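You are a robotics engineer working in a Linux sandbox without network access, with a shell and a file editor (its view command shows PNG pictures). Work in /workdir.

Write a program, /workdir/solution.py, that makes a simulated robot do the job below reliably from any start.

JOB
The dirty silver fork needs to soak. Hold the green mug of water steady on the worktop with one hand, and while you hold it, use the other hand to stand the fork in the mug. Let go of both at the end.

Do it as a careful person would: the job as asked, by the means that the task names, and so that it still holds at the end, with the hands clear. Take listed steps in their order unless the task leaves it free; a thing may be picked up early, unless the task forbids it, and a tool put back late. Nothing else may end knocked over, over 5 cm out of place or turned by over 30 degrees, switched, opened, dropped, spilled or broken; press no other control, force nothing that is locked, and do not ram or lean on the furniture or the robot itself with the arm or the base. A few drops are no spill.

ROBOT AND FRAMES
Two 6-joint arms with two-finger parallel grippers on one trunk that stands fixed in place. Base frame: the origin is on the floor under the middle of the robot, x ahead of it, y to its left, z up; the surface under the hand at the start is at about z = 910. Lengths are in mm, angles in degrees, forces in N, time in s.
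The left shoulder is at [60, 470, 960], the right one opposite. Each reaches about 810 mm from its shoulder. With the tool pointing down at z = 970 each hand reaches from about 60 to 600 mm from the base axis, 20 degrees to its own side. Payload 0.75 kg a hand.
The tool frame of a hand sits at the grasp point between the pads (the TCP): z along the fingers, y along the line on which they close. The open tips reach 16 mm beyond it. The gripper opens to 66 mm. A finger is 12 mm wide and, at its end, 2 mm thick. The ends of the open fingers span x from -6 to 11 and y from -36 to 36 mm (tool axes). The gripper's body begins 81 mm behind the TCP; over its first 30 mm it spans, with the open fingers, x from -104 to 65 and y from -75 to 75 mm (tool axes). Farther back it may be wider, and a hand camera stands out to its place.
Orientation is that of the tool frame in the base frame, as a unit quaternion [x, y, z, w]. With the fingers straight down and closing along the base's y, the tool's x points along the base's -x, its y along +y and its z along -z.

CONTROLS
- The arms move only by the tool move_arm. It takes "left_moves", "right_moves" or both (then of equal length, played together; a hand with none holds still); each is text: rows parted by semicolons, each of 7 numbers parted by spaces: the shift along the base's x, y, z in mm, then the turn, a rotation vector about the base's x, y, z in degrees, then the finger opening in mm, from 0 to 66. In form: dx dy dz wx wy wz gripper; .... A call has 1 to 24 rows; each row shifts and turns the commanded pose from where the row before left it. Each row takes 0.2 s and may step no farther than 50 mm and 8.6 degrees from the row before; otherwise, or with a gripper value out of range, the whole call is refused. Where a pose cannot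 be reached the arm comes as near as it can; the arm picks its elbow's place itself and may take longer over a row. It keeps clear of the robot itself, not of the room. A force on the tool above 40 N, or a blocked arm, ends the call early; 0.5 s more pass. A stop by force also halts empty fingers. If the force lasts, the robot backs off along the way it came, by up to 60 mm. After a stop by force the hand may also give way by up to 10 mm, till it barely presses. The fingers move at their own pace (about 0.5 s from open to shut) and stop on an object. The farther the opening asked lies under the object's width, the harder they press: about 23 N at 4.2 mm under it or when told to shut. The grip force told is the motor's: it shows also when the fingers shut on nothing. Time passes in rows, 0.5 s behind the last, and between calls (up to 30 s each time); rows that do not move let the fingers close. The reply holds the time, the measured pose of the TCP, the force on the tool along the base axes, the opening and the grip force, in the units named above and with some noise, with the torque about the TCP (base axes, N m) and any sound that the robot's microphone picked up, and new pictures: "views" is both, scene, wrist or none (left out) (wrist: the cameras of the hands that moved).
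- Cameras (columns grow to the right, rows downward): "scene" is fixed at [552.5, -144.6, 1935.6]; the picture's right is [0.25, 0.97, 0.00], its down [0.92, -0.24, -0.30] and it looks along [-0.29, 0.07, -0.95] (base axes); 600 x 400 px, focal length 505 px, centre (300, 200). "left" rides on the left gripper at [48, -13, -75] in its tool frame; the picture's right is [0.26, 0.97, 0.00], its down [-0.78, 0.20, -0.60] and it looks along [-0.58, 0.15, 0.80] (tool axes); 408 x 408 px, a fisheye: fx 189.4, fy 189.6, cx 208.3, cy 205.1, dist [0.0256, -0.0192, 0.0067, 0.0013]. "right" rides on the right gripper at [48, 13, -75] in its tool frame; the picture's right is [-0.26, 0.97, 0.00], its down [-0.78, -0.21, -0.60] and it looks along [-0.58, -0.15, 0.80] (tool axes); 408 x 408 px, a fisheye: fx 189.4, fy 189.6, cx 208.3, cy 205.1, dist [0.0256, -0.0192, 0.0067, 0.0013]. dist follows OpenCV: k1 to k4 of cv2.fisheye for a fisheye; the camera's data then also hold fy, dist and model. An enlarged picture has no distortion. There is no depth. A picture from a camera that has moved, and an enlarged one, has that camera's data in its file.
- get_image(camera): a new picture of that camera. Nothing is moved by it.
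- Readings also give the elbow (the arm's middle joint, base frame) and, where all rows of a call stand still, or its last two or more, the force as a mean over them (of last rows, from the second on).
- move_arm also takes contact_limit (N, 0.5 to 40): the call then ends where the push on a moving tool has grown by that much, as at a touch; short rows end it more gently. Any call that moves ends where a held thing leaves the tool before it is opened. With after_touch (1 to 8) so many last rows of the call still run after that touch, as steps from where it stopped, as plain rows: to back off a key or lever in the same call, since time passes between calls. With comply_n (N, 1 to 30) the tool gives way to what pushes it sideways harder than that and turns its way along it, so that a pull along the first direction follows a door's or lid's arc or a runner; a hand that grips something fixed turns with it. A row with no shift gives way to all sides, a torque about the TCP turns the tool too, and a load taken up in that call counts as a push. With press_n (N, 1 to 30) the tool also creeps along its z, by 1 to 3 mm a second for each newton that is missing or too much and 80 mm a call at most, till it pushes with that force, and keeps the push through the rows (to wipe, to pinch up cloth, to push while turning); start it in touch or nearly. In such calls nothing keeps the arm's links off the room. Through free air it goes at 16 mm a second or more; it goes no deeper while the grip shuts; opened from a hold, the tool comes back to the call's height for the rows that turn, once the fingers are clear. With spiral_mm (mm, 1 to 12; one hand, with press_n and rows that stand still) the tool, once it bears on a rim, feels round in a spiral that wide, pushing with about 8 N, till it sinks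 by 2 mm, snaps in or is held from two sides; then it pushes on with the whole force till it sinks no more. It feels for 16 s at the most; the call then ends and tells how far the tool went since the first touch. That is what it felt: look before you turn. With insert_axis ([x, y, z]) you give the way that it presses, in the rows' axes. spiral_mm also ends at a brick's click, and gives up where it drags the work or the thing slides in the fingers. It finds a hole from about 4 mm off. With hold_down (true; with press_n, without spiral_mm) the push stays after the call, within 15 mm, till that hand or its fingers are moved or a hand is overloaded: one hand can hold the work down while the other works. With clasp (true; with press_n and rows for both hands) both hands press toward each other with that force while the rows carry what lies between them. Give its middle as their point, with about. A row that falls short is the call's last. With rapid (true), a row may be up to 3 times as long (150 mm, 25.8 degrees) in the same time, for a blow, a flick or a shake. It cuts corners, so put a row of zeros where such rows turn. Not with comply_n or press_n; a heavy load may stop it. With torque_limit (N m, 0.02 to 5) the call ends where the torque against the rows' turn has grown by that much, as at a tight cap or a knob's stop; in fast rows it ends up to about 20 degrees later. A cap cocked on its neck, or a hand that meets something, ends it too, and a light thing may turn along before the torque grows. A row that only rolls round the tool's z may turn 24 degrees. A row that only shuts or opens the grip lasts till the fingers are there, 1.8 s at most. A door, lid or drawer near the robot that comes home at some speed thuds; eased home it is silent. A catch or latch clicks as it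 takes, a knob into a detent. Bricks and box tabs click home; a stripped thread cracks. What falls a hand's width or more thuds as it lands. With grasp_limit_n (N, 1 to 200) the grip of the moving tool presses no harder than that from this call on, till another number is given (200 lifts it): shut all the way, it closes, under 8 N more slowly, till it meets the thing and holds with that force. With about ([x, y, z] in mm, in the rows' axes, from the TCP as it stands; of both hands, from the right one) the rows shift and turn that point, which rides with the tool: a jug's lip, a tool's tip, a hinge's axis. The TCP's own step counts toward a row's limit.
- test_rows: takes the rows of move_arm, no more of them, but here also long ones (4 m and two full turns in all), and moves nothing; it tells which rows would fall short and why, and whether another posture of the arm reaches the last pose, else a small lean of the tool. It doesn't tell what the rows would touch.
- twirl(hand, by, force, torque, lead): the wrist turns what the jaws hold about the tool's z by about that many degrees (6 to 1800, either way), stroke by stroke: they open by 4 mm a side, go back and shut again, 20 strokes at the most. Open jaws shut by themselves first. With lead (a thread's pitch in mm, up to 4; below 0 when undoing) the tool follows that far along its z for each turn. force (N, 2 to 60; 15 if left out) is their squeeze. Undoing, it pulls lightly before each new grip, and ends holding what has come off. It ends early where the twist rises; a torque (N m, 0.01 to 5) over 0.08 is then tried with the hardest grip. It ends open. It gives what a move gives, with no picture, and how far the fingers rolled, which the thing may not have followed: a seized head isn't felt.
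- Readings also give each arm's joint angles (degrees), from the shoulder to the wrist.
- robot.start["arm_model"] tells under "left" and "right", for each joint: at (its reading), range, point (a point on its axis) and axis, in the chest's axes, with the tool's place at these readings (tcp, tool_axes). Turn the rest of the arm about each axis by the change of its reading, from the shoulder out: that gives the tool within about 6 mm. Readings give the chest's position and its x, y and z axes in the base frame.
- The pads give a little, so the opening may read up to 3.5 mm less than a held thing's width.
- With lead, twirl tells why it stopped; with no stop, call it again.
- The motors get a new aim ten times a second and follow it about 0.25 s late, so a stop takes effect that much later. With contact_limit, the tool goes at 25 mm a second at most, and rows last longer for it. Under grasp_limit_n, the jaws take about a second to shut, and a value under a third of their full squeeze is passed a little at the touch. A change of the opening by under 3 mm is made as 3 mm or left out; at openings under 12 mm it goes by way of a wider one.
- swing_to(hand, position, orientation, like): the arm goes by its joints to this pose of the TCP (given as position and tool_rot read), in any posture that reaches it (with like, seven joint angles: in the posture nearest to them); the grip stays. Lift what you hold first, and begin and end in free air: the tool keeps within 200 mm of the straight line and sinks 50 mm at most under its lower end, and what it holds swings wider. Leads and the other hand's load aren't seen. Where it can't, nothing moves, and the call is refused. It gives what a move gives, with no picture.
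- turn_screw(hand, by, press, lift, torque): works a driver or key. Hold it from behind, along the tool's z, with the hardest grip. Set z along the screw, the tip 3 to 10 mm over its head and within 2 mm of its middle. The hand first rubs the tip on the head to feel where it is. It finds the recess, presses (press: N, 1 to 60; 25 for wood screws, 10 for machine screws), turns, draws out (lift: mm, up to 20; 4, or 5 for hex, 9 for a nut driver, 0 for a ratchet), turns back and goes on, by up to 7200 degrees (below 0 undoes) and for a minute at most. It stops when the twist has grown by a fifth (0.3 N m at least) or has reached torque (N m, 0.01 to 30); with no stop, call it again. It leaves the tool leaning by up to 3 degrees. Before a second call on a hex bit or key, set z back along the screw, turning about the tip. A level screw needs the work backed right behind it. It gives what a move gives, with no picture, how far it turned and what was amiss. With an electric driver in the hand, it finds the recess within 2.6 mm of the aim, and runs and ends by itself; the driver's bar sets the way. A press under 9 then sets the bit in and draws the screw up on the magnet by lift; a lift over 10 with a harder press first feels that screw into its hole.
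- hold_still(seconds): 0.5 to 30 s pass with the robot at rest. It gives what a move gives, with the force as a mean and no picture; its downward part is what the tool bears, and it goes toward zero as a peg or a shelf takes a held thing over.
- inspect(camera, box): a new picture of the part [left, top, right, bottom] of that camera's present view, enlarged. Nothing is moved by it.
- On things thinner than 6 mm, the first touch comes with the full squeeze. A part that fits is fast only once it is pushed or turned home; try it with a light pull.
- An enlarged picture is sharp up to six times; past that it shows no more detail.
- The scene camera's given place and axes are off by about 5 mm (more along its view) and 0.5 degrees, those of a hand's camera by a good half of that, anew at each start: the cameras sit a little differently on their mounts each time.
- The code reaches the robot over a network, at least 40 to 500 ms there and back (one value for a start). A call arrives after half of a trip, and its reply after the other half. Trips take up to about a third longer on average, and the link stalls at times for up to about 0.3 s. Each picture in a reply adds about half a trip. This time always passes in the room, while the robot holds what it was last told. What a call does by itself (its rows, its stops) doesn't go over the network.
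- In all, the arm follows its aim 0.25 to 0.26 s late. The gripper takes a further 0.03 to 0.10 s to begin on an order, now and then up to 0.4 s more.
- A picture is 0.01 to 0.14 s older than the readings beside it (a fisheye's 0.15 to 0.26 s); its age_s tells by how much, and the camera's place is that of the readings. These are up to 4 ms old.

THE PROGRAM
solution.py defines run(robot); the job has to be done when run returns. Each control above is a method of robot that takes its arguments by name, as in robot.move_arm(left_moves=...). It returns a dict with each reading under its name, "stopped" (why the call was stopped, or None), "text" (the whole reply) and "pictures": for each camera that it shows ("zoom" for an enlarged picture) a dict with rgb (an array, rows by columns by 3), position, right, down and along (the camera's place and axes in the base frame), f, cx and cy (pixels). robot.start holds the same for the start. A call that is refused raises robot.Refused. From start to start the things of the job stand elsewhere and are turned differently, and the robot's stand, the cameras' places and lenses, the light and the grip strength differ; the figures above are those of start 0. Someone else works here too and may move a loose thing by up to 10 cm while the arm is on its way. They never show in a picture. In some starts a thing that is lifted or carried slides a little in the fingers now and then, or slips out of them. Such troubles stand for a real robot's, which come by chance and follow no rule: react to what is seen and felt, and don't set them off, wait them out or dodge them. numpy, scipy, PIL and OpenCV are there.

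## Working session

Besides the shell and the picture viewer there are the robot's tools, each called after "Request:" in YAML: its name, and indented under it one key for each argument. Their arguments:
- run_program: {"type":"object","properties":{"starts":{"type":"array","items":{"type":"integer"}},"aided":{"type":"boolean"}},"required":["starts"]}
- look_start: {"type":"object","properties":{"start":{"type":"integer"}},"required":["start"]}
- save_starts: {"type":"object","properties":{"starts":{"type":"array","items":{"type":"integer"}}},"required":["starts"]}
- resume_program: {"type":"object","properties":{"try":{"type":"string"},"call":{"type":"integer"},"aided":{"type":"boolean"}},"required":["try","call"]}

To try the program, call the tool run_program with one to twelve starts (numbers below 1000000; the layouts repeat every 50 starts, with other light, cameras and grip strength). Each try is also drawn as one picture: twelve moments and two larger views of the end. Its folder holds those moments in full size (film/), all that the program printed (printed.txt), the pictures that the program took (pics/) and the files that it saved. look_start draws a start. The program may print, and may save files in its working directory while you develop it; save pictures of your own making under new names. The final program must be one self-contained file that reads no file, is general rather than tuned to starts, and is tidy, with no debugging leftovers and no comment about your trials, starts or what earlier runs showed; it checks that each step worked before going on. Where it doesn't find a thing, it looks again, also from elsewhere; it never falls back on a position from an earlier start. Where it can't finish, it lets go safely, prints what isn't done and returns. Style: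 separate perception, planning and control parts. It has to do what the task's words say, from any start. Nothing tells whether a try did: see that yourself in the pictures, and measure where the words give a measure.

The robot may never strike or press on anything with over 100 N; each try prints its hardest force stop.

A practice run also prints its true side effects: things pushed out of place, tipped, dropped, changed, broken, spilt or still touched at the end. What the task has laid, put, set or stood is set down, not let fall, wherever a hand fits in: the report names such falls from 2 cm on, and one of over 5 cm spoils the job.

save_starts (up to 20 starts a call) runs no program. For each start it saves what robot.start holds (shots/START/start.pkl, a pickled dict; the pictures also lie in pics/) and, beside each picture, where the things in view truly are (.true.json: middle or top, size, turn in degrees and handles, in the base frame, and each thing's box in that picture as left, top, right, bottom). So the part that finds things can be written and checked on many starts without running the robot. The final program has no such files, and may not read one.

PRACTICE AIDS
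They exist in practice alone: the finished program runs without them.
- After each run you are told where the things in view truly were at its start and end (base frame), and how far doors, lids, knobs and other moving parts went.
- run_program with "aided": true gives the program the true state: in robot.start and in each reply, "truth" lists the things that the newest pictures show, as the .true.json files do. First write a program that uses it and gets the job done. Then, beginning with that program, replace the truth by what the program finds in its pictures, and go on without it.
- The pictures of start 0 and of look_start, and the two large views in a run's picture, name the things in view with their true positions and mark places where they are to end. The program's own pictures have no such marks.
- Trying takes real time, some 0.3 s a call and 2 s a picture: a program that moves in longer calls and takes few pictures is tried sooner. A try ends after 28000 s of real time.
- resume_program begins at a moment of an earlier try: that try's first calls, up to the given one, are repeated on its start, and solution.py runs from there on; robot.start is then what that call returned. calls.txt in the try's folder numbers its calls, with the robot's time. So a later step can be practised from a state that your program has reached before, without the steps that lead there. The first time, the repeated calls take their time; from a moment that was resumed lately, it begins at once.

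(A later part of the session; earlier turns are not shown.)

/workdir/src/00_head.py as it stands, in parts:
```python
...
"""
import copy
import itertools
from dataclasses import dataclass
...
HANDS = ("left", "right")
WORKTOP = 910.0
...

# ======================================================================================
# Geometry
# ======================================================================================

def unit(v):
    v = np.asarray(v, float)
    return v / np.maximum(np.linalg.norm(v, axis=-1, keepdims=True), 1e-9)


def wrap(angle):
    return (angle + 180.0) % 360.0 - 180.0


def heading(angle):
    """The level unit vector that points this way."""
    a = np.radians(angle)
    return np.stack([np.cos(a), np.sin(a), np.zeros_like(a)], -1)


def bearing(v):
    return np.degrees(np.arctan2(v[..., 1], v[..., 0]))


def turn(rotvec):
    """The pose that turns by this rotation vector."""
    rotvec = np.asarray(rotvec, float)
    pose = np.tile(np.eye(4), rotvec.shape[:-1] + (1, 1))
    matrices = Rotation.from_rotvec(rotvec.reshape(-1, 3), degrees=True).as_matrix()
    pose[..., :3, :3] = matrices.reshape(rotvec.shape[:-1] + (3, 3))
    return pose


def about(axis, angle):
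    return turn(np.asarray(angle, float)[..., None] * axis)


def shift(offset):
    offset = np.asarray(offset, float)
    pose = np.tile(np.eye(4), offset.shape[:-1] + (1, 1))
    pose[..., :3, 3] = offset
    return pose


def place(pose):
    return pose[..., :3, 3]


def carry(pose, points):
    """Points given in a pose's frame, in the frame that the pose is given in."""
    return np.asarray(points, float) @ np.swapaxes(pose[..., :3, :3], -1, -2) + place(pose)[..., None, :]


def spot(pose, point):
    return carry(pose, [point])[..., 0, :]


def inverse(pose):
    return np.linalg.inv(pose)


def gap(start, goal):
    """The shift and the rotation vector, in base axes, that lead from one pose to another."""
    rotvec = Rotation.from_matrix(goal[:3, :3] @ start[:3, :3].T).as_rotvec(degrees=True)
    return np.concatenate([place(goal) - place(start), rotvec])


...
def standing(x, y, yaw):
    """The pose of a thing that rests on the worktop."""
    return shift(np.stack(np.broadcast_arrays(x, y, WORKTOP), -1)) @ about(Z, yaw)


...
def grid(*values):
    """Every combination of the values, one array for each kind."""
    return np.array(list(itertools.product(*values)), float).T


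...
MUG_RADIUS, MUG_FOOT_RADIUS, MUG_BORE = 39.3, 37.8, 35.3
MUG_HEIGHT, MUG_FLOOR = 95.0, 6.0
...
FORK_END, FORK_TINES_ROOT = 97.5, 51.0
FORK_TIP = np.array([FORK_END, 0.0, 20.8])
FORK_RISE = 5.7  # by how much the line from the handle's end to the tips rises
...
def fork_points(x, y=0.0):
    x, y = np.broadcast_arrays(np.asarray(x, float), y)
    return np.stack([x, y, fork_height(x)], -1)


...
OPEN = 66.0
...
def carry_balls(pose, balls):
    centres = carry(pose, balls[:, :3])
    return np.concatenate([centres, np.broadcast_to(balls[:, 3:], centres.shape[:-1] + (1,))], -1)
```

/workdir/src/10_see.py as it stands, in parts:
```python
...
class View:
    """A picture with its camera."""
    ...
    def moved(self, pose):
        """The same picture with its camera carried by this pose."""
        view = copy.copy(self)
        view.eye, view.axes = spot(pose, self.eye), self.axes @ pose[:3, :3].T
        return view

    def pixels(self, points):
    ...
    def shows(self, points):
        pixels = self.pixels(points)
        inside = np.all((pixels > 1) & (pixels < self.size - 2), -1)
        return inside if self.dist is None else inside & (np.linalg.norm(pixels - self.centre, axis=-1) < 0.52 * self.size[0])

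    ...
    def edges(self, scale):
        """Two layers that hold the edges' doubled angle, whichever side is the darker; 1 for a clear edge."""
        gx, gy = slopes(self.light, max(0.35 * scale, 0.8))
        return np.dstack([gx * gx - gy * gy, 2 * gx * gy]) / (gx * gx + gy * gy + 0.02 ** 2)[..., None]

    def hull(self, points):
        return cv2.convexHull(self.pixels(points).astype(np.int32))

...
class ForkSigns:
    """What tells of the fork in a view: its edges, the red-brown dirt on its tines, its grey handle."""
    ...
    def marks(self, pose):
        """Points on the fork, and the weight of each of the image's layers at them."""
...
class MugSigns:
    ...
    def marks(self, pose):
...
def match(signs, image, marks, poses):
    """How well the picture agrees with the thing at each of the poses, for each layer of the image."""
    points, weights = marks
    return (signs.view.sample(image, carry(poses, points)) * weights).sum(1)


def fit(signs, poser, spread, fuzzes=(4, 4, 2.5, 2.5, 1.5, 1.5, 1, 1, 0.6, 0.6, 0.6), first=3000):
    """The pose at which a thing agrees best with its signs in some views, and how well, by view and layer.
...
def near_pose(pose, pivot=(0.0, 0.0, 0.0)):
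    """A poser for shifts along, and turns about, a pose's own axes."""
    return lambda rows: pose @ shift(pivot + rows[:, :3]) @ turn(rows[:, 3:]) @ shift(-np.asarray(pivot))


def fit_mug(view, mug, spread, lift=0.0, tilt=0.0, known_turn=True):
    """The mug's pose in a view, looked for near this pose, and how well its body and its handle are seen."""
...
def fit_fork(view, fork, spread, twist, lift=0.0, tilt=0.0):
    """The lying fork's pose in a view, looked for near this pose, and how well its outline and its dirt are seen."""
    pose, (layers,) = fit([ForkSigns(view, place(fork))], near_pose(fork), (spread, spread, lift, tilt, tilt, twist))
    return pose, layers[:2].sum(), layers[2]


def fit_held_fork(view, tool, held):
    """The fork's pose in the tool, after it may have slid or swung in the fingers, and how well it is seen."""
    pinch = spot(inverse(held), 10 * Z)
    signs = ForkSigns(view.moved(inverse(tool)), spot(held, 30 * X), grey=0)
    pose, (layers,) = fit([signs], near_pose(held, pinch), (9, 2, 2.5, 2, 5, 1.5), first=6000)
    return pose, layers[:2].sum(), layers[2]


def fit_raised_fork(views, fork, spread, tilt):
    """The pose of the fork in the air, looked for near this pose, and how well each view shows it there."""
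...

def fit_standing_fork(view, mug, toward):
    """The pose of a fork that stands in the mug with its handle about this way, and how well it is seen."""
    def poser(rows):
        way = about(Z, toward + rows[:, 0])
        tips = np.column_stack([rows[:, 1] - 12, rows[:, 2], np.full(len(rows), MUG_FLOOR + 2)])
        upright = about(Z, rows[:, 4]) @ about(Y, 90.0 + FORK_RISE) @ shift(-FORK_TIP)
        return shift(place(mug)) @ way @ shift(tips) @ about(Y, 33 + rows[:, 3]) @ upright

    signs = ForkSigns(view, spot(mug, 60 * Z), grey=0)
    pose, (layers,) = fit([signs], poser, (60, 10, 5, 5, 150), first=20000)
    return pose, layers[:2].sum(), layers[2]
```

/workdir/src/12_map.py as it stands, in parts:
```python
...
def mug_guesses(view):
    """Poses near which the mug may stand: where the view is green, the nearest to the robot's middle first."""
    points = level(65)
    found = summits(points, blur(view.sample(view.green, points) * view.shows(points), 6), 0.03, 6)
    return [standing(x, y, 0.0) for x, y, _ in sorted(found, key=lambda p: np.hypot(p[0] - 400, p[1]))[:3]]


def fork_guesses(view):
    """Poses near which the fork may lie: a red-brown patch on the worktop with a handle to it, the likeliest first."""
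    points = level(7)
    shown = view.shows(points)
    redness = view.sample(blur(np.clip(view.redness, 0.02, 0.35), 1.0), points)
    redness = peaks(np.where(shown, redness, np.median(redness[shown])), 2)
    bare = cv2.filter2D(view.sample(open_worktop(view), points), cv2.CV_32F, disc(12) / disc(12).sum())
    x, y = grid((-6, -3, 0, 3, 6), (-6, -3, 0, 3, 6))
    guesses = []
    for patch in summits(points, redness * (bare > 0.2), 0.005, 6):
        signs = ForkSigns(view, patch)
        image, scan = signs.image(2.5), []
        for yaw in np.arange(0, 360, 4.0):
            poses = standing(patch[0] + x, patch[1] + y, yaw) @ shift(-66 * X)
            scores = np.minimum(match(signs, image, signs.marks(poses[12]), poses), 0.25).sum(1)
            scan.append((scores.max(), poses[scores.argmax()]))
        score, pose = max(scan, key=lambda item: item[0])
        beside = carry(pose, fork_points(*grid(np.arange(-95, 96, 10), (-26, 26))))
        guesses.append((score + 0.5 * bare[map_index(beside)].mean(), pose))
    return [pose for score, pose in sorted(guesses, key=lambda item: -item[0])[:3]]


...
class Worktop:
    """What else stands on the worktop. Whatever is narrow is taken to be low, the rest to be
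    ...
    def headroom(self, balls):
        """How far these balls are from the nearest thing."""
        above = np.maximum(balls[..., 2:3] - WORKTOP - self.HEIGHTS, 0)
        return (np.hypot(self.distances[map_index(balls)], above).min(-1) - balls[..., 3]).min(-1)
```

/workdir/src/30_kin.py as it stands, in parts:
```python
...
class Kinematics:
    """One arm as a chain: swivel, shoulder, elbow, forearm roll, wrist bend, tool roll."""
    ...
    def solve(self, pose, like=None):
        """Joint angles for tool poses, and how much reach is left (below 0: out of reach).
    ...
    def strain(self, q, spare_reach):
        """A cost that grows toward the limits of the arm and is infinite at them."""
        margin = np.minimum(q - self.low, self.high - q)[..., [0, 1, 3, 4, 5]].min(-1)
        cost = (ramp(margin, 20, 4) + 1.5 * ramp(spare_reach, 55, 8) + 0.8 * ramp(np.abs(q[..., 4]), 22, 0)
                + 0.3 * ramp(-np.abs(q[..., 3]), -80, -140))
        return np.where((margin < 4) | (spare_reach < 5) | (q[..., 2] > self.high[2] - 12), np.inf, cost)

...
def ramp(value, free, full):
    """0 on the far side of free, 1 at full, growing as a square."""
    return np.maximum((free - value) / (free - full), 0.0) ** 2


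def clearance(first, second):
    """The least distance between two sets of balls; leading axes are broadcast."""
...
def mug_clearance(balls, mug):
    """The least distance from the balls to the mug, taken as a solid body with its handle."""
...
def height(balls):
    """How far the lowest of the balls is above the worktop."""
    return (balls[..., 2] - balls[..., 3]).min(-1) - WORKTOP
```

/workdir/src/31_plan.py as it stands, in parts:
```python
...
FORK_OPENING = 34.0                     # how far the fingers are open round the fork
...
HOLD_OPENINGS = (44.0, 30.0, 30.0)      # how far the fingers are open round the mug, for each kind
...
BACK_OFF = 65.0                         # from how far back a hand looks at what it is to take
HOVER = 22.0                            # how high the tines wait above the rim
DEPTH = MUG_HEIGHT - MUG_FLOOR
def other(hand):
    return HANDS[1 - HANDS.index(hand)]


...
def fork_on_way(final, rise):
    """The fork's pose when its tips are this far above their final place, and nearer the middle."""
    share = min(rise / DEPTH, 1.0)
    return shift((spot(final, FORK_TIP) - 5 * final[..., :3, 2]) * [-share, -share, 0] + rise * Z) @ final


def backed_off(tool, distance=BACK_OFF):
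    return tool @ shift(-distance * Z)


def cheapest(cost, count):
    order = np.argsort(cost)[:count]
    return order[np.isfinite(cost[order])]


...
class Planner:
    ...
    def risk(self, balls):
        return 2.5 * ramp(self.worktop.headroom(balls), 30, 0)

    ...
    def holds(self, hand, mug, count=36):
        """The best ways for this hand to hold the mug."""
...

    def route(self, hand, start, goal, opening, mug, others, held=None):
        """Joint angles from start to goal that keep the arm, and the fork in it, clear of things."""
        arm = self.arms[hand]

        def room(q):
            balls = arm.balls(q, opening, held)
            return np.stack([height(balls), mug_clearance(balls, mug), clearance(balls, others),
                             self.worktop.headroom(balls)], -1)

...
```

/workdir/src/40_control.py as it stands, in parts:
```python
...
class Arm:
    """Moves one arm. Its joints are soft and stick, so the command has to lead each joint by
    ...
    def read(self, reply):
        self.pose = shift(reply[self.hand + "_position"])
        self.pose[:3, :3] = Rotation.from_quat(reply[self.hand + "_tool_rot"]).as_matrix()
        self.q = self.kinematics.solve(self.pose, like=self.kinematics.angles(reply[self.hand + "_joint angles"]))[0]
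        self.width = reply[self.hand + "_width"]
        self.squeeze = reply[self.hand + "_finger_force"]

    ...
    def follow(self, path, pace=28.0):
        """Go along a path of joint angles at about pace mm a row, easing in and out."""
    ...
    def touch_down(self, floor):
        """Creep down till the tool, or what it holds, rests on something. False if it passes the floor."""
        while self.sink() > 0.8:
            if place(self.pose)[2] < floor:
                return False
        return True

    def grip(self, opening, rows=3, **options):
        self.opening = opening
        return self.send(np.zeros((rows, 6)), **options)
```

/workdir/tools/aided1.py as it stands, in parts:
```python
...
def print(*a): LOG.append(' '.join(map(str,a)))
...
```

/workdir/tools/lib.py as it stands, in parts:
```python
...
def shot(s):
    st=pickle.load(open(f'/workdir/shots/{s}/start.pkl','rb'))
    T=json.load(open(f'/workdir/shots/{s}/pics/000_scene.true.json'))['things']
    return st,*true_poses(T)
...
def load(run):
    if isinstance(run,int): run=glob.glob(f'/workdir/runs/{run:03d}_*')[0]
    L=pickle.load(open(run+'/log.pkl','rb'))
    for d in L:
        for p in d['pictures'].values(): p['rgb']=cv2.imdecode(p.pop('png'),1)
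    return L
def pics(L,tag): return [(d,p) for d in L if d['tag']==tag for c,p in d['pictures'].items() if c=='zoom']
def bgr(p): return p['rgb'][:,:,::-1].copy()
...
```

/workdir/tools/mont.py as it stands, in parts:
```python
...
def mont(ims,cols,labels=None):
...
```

View /workdir/view/v.png

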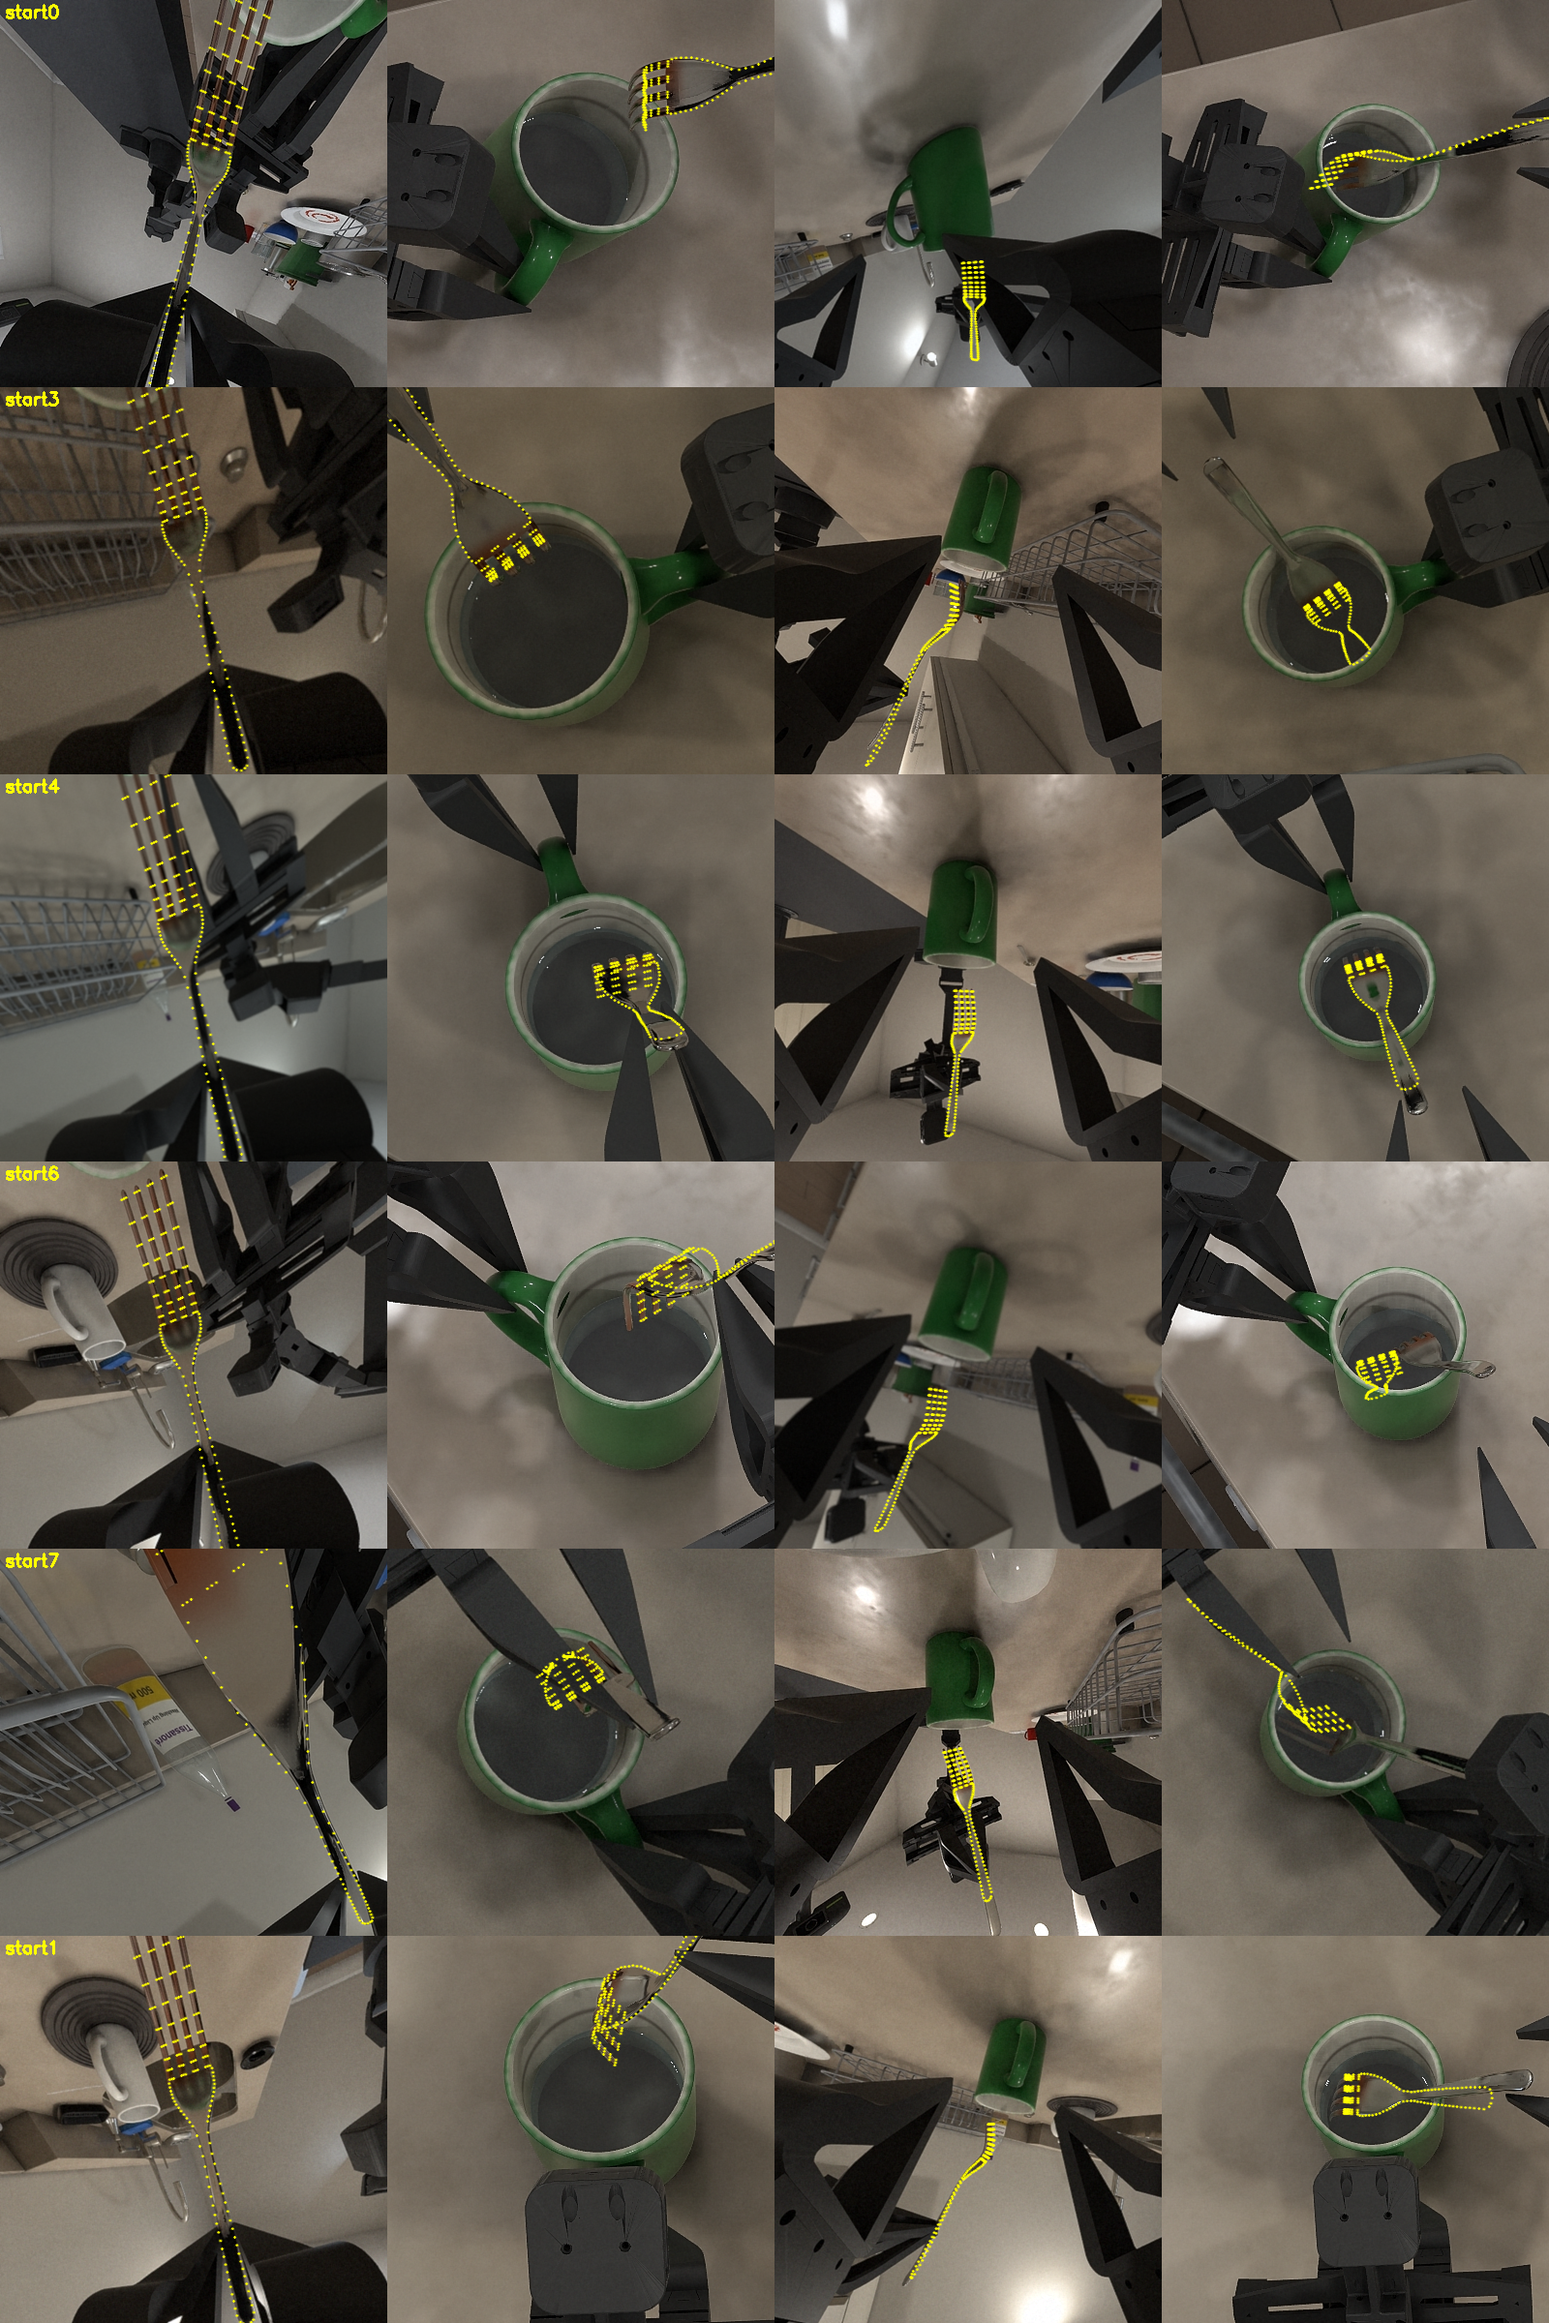

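```bash
cd /workdir && python3 - <<'E'
s=open('src/10_see.py').read()
a=s.index("def fit_standing_fork")
s=s[:a]+'''def scan(signs, groups, cap):
    """The best score and pose of all; each group holds poses that are turned about alike."""
    image = signs.image(2.5)
    scores = [np.minimum(match(signs, image, signs.marks(poses[len(poses) // 2]), poses), cap).sum(1) for poses in groups]
    group = np.argmax([score.max() for score in scores])
    return scores[group].max(), groups[group][scores[group].argmax()]


def fit_standing_fork(view, mug):
    """The pose of a fork that leans in the mug, and how well its outline and its dirt are seen."""
    signs = ForkSigns(view, spot(mug, 60 * Z), grey=0)
    ahead, aside, lean = grid((-28, -20, -12), (-6, 0, 6), (27, 32, 37, 42))
    leaning = shift(np.column_stack([ahead, aside, 0 * lean + MUG_FLOOR + 2])) @ about(Y, lean)
    upright = about(Y, 90.0 + FORK_RISE) @ shift(-FORK_TIP)
    _, fork = scan(signs, [mug @ about(Z, toward) @ leaning @ about(Z, facing) @ upright
                           for toward, facing in grid(np.arange(0, 360, 5), (0, 60, 120, 180, 240, 300)).T], [1, 1, 0.15, 0])
    pose, (layers,) = fit([signs], near_pose(fork), (3, 3, 3, 15, 2, 2), (2.5, 1.5, 1.5, 1, 1, 0.6, 0.6))
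    return pose, layers[:2].sum(), layers[2]


'''
open('src/10_see.py','w').write(s)
s=open('src/12_map.py').read()
a=s.index("        signs = ForkSigns(view, patch)");b=s.index("        beside =")
s=s[:a]+'''        score, pose = scan(ForkSigns(view, patch), [standing(patch[0] + x, patch[1] + y, yaw) @ shift(-66 * X)
                                                    for yaw in np.arange(0, 360, 4.0)], 0.25)
'''+s[b:]
open('src/12_map.py','w').write(s)

s=open('src/31_plan.py').read()
s=s.replace('''    def route(self, hand''','''    def viewpoints(self, hand, mug, others, then):
        """Tool poses from which this hand's camera sees the mug and the tines over it, the best first.

        They look from other sides than the tool does at the pose then, which comes next."""
        arm = self.arms[hand]
        way, slope, distance = grid(np.arange(0, 360, 12), (12, 24, 36, 48), (100, 135, 170))
        tools = (shift(spot(mug, (MUG_HEIGHT + 55) * Z)) @ about(Z, way) @ about(Y, slope)
                 @ Kinematics.TOOL_AT_ZERO @ shift(-distance[:, None] * Z))
        q, spare = arm.solve(tools)
        balls = arm.balls(q, OPEN)
        room = np.minimum(clearance(balls, others), mug_clearance(balls, mug))
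        alike = np.cos(np.radians(way - bearing(place(mug) - place(then)))) ** 2
        cost = (arm.strain(q, spare) + self.risk(balls) + np.where(room < 20, np.inf, 2 * ramp(room, 55, 20))
                + ramp(height(balls), 60, 20) + np.abs(q - arm.solve(then)[0]).max(-1) / 90
                + alike ** 2 + (slope / 50) ** 2 + ((distance - 125) / 80) ** 2)
        return tools[sorted(np.concatenate([cheapest(np.where(way // 36 == k, cost, np.inf), 1) for k in range(10)]),
                            key=cost.__getitem__)]

    def route(self, hand''')
s=s.replace("HOVER = 22.0 ","HOVER = 35.0 ")
s=s.replace('''def backed_off(''','''def leaning_balls(mug):
    """Balls that cover a fork in the mug, whichever way it leans."""
    ways = heading(np.arange(0, 360, 30.0))
    return carry_balls(mug, np.concatenate([np.column_stack([out * ways + up * Z, np.full(12, 20.0)])
                                            for out, up in ((55, 120), (85, 150))]))


def lookout(hand, x, y, z):
    """A tool pose high over the worktop from which the hand's camera looks ahead and inward."""
    side = 1 if hand == "left" else -1
    return shift([x, side * y, WORKTOP + z]) @ about(Z, -side * 12.0) @ about(Y, 60.0) @ Kinematics.TOOL_AT_ZERO


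def backed_off(''')
open('src/31_plan.py','w').write(s)

open('src/20_eyes.py','w').write('''# ---- Taking pictures and judging them ------------------------------------------------

def surroundings(pose, margin):
    """Points round a thing's place, up to the mug's height."""
    ring = margin * heading(np.arange(0, 360, 30.0))
    return place(pose) + np.concatenate([ring, ring + MUG_HEIGHT * Z])


def fork_outline(fork, margin):
    x, y, z = grid(np.linspace(-FORK_END - margin, FORK_END + margin, 9), (-margin, margin), (-margin / 2, margin / 2))
    return carry(fork, fork_points(x, y) + z[:, None] * Z)


class Eyes:
    """Finds the mug and the fork. What a hand's camera finds is given as that arm's readings
    have it, errors included, so that the arm can go there by them. None: it isn't seen."""

    def __init__(self, robot, arms):
        self.robot, self.arms = robot, arms
        self.cameras = {name: View(picture) for name, picture in robot.start["pictures"].items()}
        for hand, arm in arms.items():
            self.cameras[hand] = self.cameras[hand].moved(inverse(arm.pose))

    def picture(self, camera):
        return View(self.robot.get_image(camera=camera)["pictures"][camera])

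    def zoom(self, camera, points):
        view = self.cameras[camera]
        box = (view if camera == "scene" else view.moved(self.arms[camera].pose)).box(points)
        return box and View(self.robot.inspect(camera=camera, box=box)["pictures"]["zoom"])

    def find_mug(self, views):
        for camera, view in views.items():
            for guess in mug_guesses(view):
                zoom = self.zoom(camera, surroundings(guess, 115))
                if zoom:
                    mug, body, handle = fit_mug(zoom, guess, 32, known_turn=False)
                    if body > 0.2 and handle > 0.2:
                        return mug
        return None

    def find_fork(self, views):
        for camera, view in views.items():
            for guess in fork_guesses(view):
                zoom = self.zoom(camera, fork_outline(guess, 30))
                if zoom:
                    fork, outline, dirt = fit_fork(zoom, guess, 8, 5)
                    if outline > 0.35 and dirt > 0.1:
                        return fork
        return None

    def mug_from_above(self, mug):
        """The mug in the scene camera, near where it was."""
        view = self.zoom("scene", surroundings(mug, 85))
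        if view:
            pose, body, _ = fit_mug(view, mug, 14)
            if body > 0.22:
                return pose
        return None

    def mug_from_hand(self, hand, mug, fork=None):
        """The mug in a hand's camera, and that view, put right by where the mug is known to stand."""
        points = surroundings(mug, 80)
        view = self.zoom(hand, points if fork is None else np.concatenate([points, fork_outline(fork, 30)[20:]]))
        if view:
            pose, body, handle = fit_mug(view, mug, 14, 9, 2.5)
            if body > 0.25:
                return pose, view.moved(mug @ inverse(pose))
        return None, None

    def fork_from_hand(self, hand, fork, doubt):
        """The lying fork in a hand's camera, near where it was; doubt is 1 for a first look."""
        view = self.zoom(hand, fork_outline(fork, 10 + 25 * doubt))
        if view:
            pose, outline, dirt = fit_fork(view, fork, 14 * doubt, 5 * doubt, 9 * doubt, 2.5 * doubt)
            if outline > 0.4 and (dirt > 0.08 or not view.shows(spot(pose, ForkSigns.DIRT))):
                return pose
        return None

    def fork_in_hand(self, hand, held):
        """The fork's pose in the tool as it is now, or as it was if the camera doesn't show it well."""
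        tool = self.arms[hand].pose
        view = self.zoom(hand, fork_outline(tool @ held, 20))
        if view:
            pose, outline, _ = fit_held_fork(view, tool, held)
            if outline > 0.42:
                return pose
        return held

    def fork_over_mug(self, views, fork):
        """The fork in the air, from views that agree on where the mug stands."""
        pose, outline, dirt = fit_raised_fork(views, fork, (14, 14, 12), 3)
        return pose if ((outline > 0.42) & (dirt > 0.06)).any() else None

    def fork_stands(self, camera, mug):
        view = self.zoom(camera, np.concatenate([surroundings(mug, 60), leaning_balls(mug)[:, :3]]))
        if not view:
            return False
        mug, body, _ = fit_mug(view, mug, 14) if camera == "scene" else fit_mug(view, mug, 14, 9, 2.5)
        _, outline, dirt = fit_standing_fork(view, mug)
        return body > 0.2 and outline + min(dirt, 0.15) > 0.42


''')

open('src/50_job.py','w').write('''# ======================================================================================
# The job
# ======================================================================================

class Trouble(Exception):
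    """A step hasn't worked; the job is taken up again with a fresh look."""


def need(result, trouble):
    if result is None or result is False:
        raise Trouble(trouble)
    return result


def apart(first, second):
    return np.linalg.norm(place(first) - place(second))


class Job:
    ROUNDS = 12
    LOOKOUTS = ((330, 480, 270), (380, 170, 290), (230, 600, 300))
    FORK_WIDTHS, MUG_WIDTHS = (2.0, 16.0), (1.5, 24.0)
    FORK_GRIP, MUG_GRIP = 200, 12

    def __init__(self, robot):
        self.planner = Planner(robot.start)
        self.arms = {hand: Arm(robot, self.planner.arms[hand]) for hand in HANDS}
        self.eyes = Eyes(robot, self.arms)
        self.mug = None         # where the mug stands
        self.carrier = None     # the arm that has the fork,
        self.held = None        # the fork's pose in its tool,
        self.taken_at = None    # and that tool's pose when it took the fork
        self.fork_in_mug = False
        self.ways_out = {}      # for an arm that is close to a thing: its opening and the poses that lead away

    def run(self):
        """Returns None when the job is done, else the last trouble."""
        last = None
        for _ in range(self.ROUNDS):
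            try:
                if self.fork_in_mug:
                    return self.check_end()
                if self.carrier:
                    self.stand_fork()
                else:
                    self.fetch_fork()
            except (Trouble, self.eyes.robot.Refused) as trouble:
                last = trouble
                self.get_clear()
        return last

    # ---- Moving about ----

    def check(self, arm, stopped):
        """Raise if the move was stopped, or if it has lost the fork."""
        if arm is self.carrier and arm.width < self.FORK_WIDTHS[0]:
            self.carrier = None
            raise Trouble("the fork slipped out of the fingers")
        need(not stopped, f"the {arm.hand} arm was stopped")

    def go(self, arm, goal, pace=15.0, within=3.5):
        self.check(arm, arm.go(goal, pace, within))

    def travel(self, arm, goal):
        """Take the arm to a far pose, round whatever is known to be in the way."""
        if np.abs(gap(arm.pose, goal)).max() < 12:
            return
        beside = self.arms[other(arm.hand)]
        others = beside.balls(self.held if beside is self.carrier else None)
        if self.fork_in_mug:
            others = np.concatenate([others, leaning_balls(self.mug)])
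        path = self.planner.route(arm.hand, arm.q, arm.kinematics.solve(goal)[0], arm.width, self.mug, others,
                                  self.held if arm is self.carrier else None)
        self.check(arm, arm.follow(path))
        if apart(arm.pose, goal) > 8:
            self.go(arm, goal, within=8)

    def park(self, arm, lookout_number=0):
        if arm is not self.carrier:
            arm.opening = OPEN
        self.travel(arm, lookout(arm.hand, *self.LOOKOUTS[lookout_number]))

    def leave(self, arm):
        """Take an arm away from the thing that it is close to, letting go of all but the carried fork."""
        opening, poses = self.ways_out.pop(arm.hand, (None, ()))
        if opening and arm is not self.carrier:
            arm.grip(opening)
        for pose in poses:
            arm.go(pose, pace=10, within=8, tries=2)

    def get_clear(self):
        for hand in reversed(list(self.ways_out)):
            self.leave(self.arms[hand])

    # ---- Looking round ----

    def survey(self):
        """Find the mug and the fork, with the arms out of the way, and map what else is there."""
        mug = fork = None
        for number in range(len(self.LOOKOUTS)):
            for arm in self.arms.values():
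                self.park(arm, number)
            views = {camera: self.eyes.picture(camera) for camera in ("scene",) + HANDS}
            mug = self.eyes.find_mug(views) if mug is None else mug
            fork = self.eyes.find_fork(views) if fork is None else fork
            if mug is not None and fork is not None:
                break
        self.mug = need(mug, "the mug isn't to be seen")
        need(fork, "the fork isn't to be seen")
        robot = np.concatenate([arm.balls() for arm in self.arms.values()])
        self.planner.worktop = Worktop(views.values(), robot, mug, fork)
        return fork

    def find_mug_again(self):
        """Find the mug while the fork is carried."""
        holder = self.arms[other(self.carrier.hand)]
        self.park(holder)
        mug = self.eyes.find_mug({"scene": self.eyes.picture("scene")})
        for number in range(len(self.LOOKOUTS)):
            if mug is None:
                self.park(self.carrier)
                self.park(holder, number)
                mug = self.eyes.find_mug({camera: self.eyes.picture(camera) for camera in ("scene", holder.hand)})
        self.mug = need(mug, "the mug isn't to be seen")

    # ---- The fork ----

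    def fetch_fork(self):
        fork = self.survey()
        pick = need(self.planner.pick(fork, self.mug), "no grip on the fork lets it be stood in the mug")
        self.take_fork(self.arms[pick.hand], fork, pick.grip)
        if pick.lay_at is not None:
            self.lay_fork(pick.lay_at @ pick.grip)

    def take_fork(self, arm, fork, grip):
        self.travel(arm, backed_off(fork @ grip))
        fork = need(self.eyes.fork_from_hand(arm.hand, fork, 1.0), "the fork isn't where it was")
        arm.opening = FORK_OPENING
        self.ways_out[arm.hand] = FORK_OPENING, [shift(45 * Z) @ fork @ grip]
        self.go(arm, shift(20 * Z) @ fork @ grip, within=4)
        fork = need(self.eyes.fork_from_hand(arm.hand, fork, 0.5), "the fork isn't where it was")
        tool = fork @ grip
        self.go(arm, shift(9 * Z) @ tool, pace=6, within=4)
        need(arm.touch_down(place(tool)[2] - 22), "the fingers don't find the worktop")
        arm.pinch(self.FORK_GRIP)
        need(self.FORK_WIDTHS[0] < arm.width < self.FORK_WIDTHS[1], "the fingers have missed the fork")
        self.carrier, self.taken_at = arm, arm.pose
        self.held = inverse(shift((place(arm.pose) - place(tool)) @ fork[:3, 0] * X) @ grip)
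        self.go(arm, shift(40 * Z) @ arm.pose, pace=8, within=8)
        del self.ways_out[arm.hand]
        self.held = self.eyes.fork_in_hand(arm.hand, self.held)

    def lay_fork(self, tool):
        arm = self.carrier
        self.travel(arm, shift(45 * Z) @ tool)
        self.ways_out[arm.hand] = FORK_OPENING, [shift(45 * Z) @ tool]
        self.go(arm, shift(22 * Z) @ tool, pace=8, within=5)
        need(arm.touch_down(place(tool)[2] - 25), "the fork doesn't come to rest on the worktop")
        self.carrier = None
        self.leave(arm)

    # ---- The mug ----

    def stand_fork(self):
        carrier, holder = self.carrier, self.arms[other(self.carrier.hand)]
        self.find_mug_again()
        finish = self.planner.finish(carrier.hand, self.held, self.mug, self.planner.holds(holder.hand, self.mug))
        if finish is None:
            self.lay_fork(self.taken_at)
            raise Trouble("the fork can't be stood in the mug with this grip")
        self.travel(carrier, self.carrying(finish, DEPTH + HOVER, place(self.mug)))
        self.held = self.eyes.fork_in_hand(carrier.hand, self.held)
        self.go(carrier, self.carrying(finish, DEPTH + HOVER, place(self.mug)), within=10)

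        seen, error = self.approach_mug(holder, finish)
        self.hold_mug(holder, seen, finish)
        self.lower_fork(finish, error)
        self.leave(holder)

    def carrying(self, finish, rise, foot):
        """The carrier's tool pose with the tips so far over the floor of a mug that stands at foot."""
        return shift(foot) @ fork_on_way(finish.final, rise) @ inverse(self.held)

    def approach_mug(self, holder, finish):
        """Bring the holder up to the mug, looking at the tines from two sides on the way.

        Returns the mug as the holder's readings have it, and how far the tines are from
        where the carrier's readings have them."""
        fork, before = self.carrier.pose @ self.held, backed_off(self.mug @ finish.hold)
        viewpoints = self.planner.viewpoints(holder.hand, self.mug, self.carrier.balls(self.held), before)
        views = []
        for stations in ([*viewpoints[:1], before], [*viewpoints[1:3], before]):
            for station in stations:
                self.travel(holder, station)
                seen, view = self.eyes.mug_from_hand(holder.hand, self.mug, fork)
                need(seen is not None and apart(seen, self.mug) < 45, "the mug isn't where it was")
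                views.append(view)
            above = self.eyes.mug_from_above(self.mug)
            need(above is None or apart(above, self.mug) < 8, "the mug has been moved")
            found = self.eyes.fork_over_mug(views, fork)
            if found is not None:
                return seen, spot(found, FORK_TIP) - spot(fork, FORK_TIP)
        raise Trouble("the tines aren't to be seen over the mug")

    def hold_mug(self, arm, seen, finish):
        arm.opening = HOLD_OPENINGS[finish.kind]
        self.ways_out[arm.hand] = arm.opening, [backed_off(seen @ finish.hold)]
        self.go(arm, backed_off(seen @ finish.hold, 34))
        near = need(self.eyes.mug_from_hand(arm.hand, seen)[0], "the mug isn't where it was")
        need(apart(near @ finish.hold, seen @ finish.hold) < 14, "the mug has been moved")
        self.go(arm, near @ finish.hold, pace=8)
        self.check(arm, arm.grip(0, rows=6, grasp_limit_n=self.MUG_GRIP))
        need(self.MUG_WIDTHS[0] < arm.width < self.MUG_WIDTHS[1], "the fingers have missed the mug")
        self.ways_out[arm.hand] = HOLD_OPENINGS[finish.kind], [backed_off(arm.pose)]
        above = self.eyes.mug_from_above(self.mug)
        if above is not None:
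            self.mug = above

    def lower_fork(self, finish, error):
        """Lower the fork till its tips rest on the mug's floor, let go, and draw the hand away."""
        arm, foot = self.carrier, place(self.mug) - error
        self.go(arm, self.carrying(finish, DEPTH + 15, foot), pace=8, within=3)
        self.ways_out[arm.hand] = FORK_OPENING, [self.carrying(finish, DEPTH + HOVER, foot)]
        self.fork_in_mug = True
        for rise in (DEPTH / 2, 14):
            self.go(arm, self.carrying(finish, rise, foot), pace=8, within=4)
        arm.touch_down(place(self.carrying(finish, -10, foot))[2])
        self.carrier = None
        away = backed_off(arm.pose, 45)
        self.ways_out[arm.hand] = FORK_OPENING, [away, shift(60 * Z) @ away]
        self.leave(arm)

    def check_end(self):
        for arm in self.arms.values():
            self.park(arm)
        if any(self.eyes.fork_stands(camera, self.mug) for camera in ("scene",) + HANDS):
            return None
        self.fork_in_mug = False
        raise Trouble("the fork isn't seen to stand in the mug")

    def give_up(self):
        """Put the fork back if it is still in a hand, and take both hands away."""
        for step in (lambda: self.carrier and self.lay_fork(self.taken_at), self.get_clear,
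                     *(lambda arm=arm: self.park(arm) for arm in self.arms.values())):
            with contextlib.suppress(Trouble, self.eyes.robot.Refused):
                step()


def run(robot):
    job = Job(robot)
    trouble = job.run()
    if trouble:
        job.give_up()
        print(f"Not done: the fork isn't known to stand in the mug, as {trouble}.")
    else:
        print("Done: the fork stands in the mug, and both hands are clear.")
''')
s=open('src/00_head.py').read()
s=s.replace("import copy\n","import contextlib\nimport copy\n")
open('src/00_head.py','w').write(s)
s=open('src/40_control.py').read()
s=s.rstrip()+'''

    def pinch(self, force):
        """Shut the fingers with their ends kept down on the worktop."""
        return self.grip(0, rows=4, press_n=3, insert_axis=[0, 0, -1], grasp_limit_n=force)


'''
open('src/40_control.py','w').write(s)
s=open('src/31_plan.py').read()
s=s.replace("""            return np.stack([height(balls), mug_clearance(balls, mug), clearance(balls, others),
                             self.worktop.headroom(balls)], -1)""","""            if self.worktop is None:
                return np.stack([height(balls), height(balls) - 130, clearance(balls, others), height(balls)], -1)
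            return np.stack([height(balls), mug_clearance(balls, mug), clearance(balls, others),
                             self.worktop.headroom(balls)], -1)""")
open('src/31_plan.py','w').write(s)
E
cat > /tmp/t6.py <<'E'
exec(open('/workdir/tools/lib.py').read())
np.set_printoptions(precision=2)
ims=[];lab=[]
def show(p,v,pose,t):
    im=bgr(p)
    for u in v.pixels(carry(pose,ForkSigns(v,place(pose)).marks(pose)[0][:-26])):
        if np.all(np.abs(u)<5000): cv2.circle(im,(int(u[0]*4),int(u[1]*4)),3,(0,255,255),-1,cv2.LINE_AA,2)
    ims.append(im[:400,:400] if im.shape[1]<500 else im[:,100:500]);lab.append(t)
for run in ['011_start0','011_start3','011_start4','011_start6','011_start7','008_start1']:
    L=load('/workdir/runs/'+run);N=[d for d in L if d['call']=='note' and 'held' in d][-1];mug=N['mug']
    d,p=pics(L,'stood')[-1];v=View(p);ms=fit_mug(v,mug,10)[0];t=time.time()
    pose,a,b=fit_standing_fork(v,ms);print('   stood',round(a,2),round(b,2),round(time.time()-t,1),'empty',np.array(fit_standing_fork(View(pics(L,'scene_mug')[-1][1]),ms)[1:]))
    show(p,v,pose,'')
cv2.imwrite('/workdir/view/v.png',mont(ims,3,lab))
P=Planner(shot(0)[0])
for h in HANDS:
    for l in Job.LOOKOUTS:
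        q,sp=P.arms[h].solve(lookout(h,*l));print(h,q,sp,P.arms[h].strain(q,sp))
print(clearance(*[P.arms[h].balls(P.arms[h].solve(lookout(h,*Job.LOOKOUTS[1]))[0],66.) for h in HANDS]))
E
python3 /tmp/t6.py
```

```text
   stood 0.56 0.21 0.5 empty [0.34 0.  ]
   stood 0.31 0.36 0.5 empty [ 0.39 -0.  ]
   stood 0.55 0.79 0.5 empty [0.31 0.  ]
   stood 0.6 -0.0 0.5 empty [0.38 0.  ]
   stood 0.63 -0.0 0.5 empty [0.41 0.  ]
   stood 0.42 0.24 0.5 empty [0.33 0.  ]
left [ 10.11 -31.42 100.79 -10.94  82.63  20.81] 175.78422537725885 0.0
left [-51.46   4.16  62.7   18.53  89.16 -35.77] 60.098643947494566 0.0
left [ 64.34 -30.52  93.97 -30.42 106.35  64.94] 151.18530048829416 0.00047692672899811255
right [-10.12 -31.44 100.78  10.94  82.65 -20.81] 175.81583503986081 0.0
right [ 51.47   4.15  62.71 -18.53  89.17  35.77] 60.1495474252722 0.0
right [-64.36 -30.53  93.96  30.43 106.37 -64.94] 151.20150311608865 0.0005452066977482272
200.89323
```

View /workdir/view/v.png

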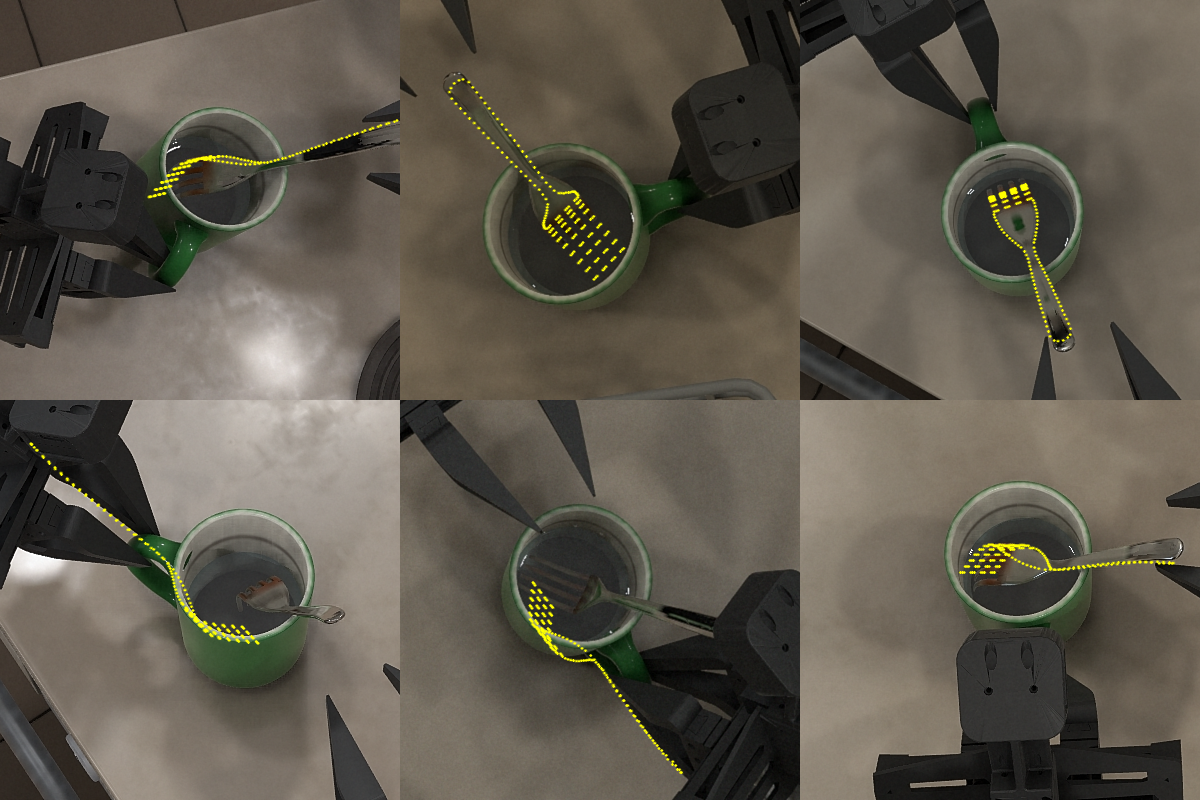

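```bash
cd /workdir && python3 - <<'E'
s=open('src/10_see.py').read()
a=s.index("def fit_standing_fork")
s=s[:a]+'''def fit_standing_fork(view, mug):
    """The pose of a fork that leans in the mug, and how well its outline and its dirt are seen."""
    signs = ForkSigns(view, spot(mug, 60 * Z), grey=0)
    rim = view.hull(carry(mug, (MUG_BORE + 2) * heading(np.arange(0, 360, 10.0)) + MUG_HEIGHT * Z))
    of_mug = cv2.polylines((view.green > 0.5).astype(np.uint8), [rim], True, 1, int(4 * signs.scale) + 1)
    signs.edges[ndimage.binary_dilation(of_mug, iterations=int(2 * signs.scale) + 1)] = 0
    ahead, aside, lean = grid((-30, -23, -16), (-8, -4, 0, 4, 8), (24, 29, 34, 39, 44))
    leaning = shift(np.column_stack([ahead, aside, 0 * lean + MUG_FLOOR + 2])) @ about(Y, lean)
    upright = about(Y, 90.0 + FORK_RISE) @ shift(-FORK_TIP)
    _, fork = scan(signs, [mug @ about(Z, toward) @ leaning @ about(Z, facing) @ upright
                           for toward, facing in grid(np.arange(0, 360, 3), (0, 180)).T], [1, 1, 0.15, 0])
    pose, (layers,) = fit([signs], near_pose(fork), (3, 3, 3, 8, 2, 2), (2.5, 1.5, 1.5, 1, 1, 0.6, 0.6))
    return pose, layers[:2].sum(), layers[2]


'''
open('src/10_see.py','w').write(s)
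E
python3 /tmp/t6.py | head -6
```

```text
   stood 0.47 0.24 0.5 empty [0.11 0.  ]
   stood 0.29 0.36 0.5 empty [ 0.1 -0. ]
   stood 0.51 0.81 0.5 empty [ 0.05 -0.  ]
   stood 0.14 0.13 0.5 empty [ 0.1 -0. ]
   stood 0.35 0.08 0.5 empty [ 0.07 -0.  ]
   stood 0.43 0.45 0.5 empty [ 0.15 -0.  ]
```

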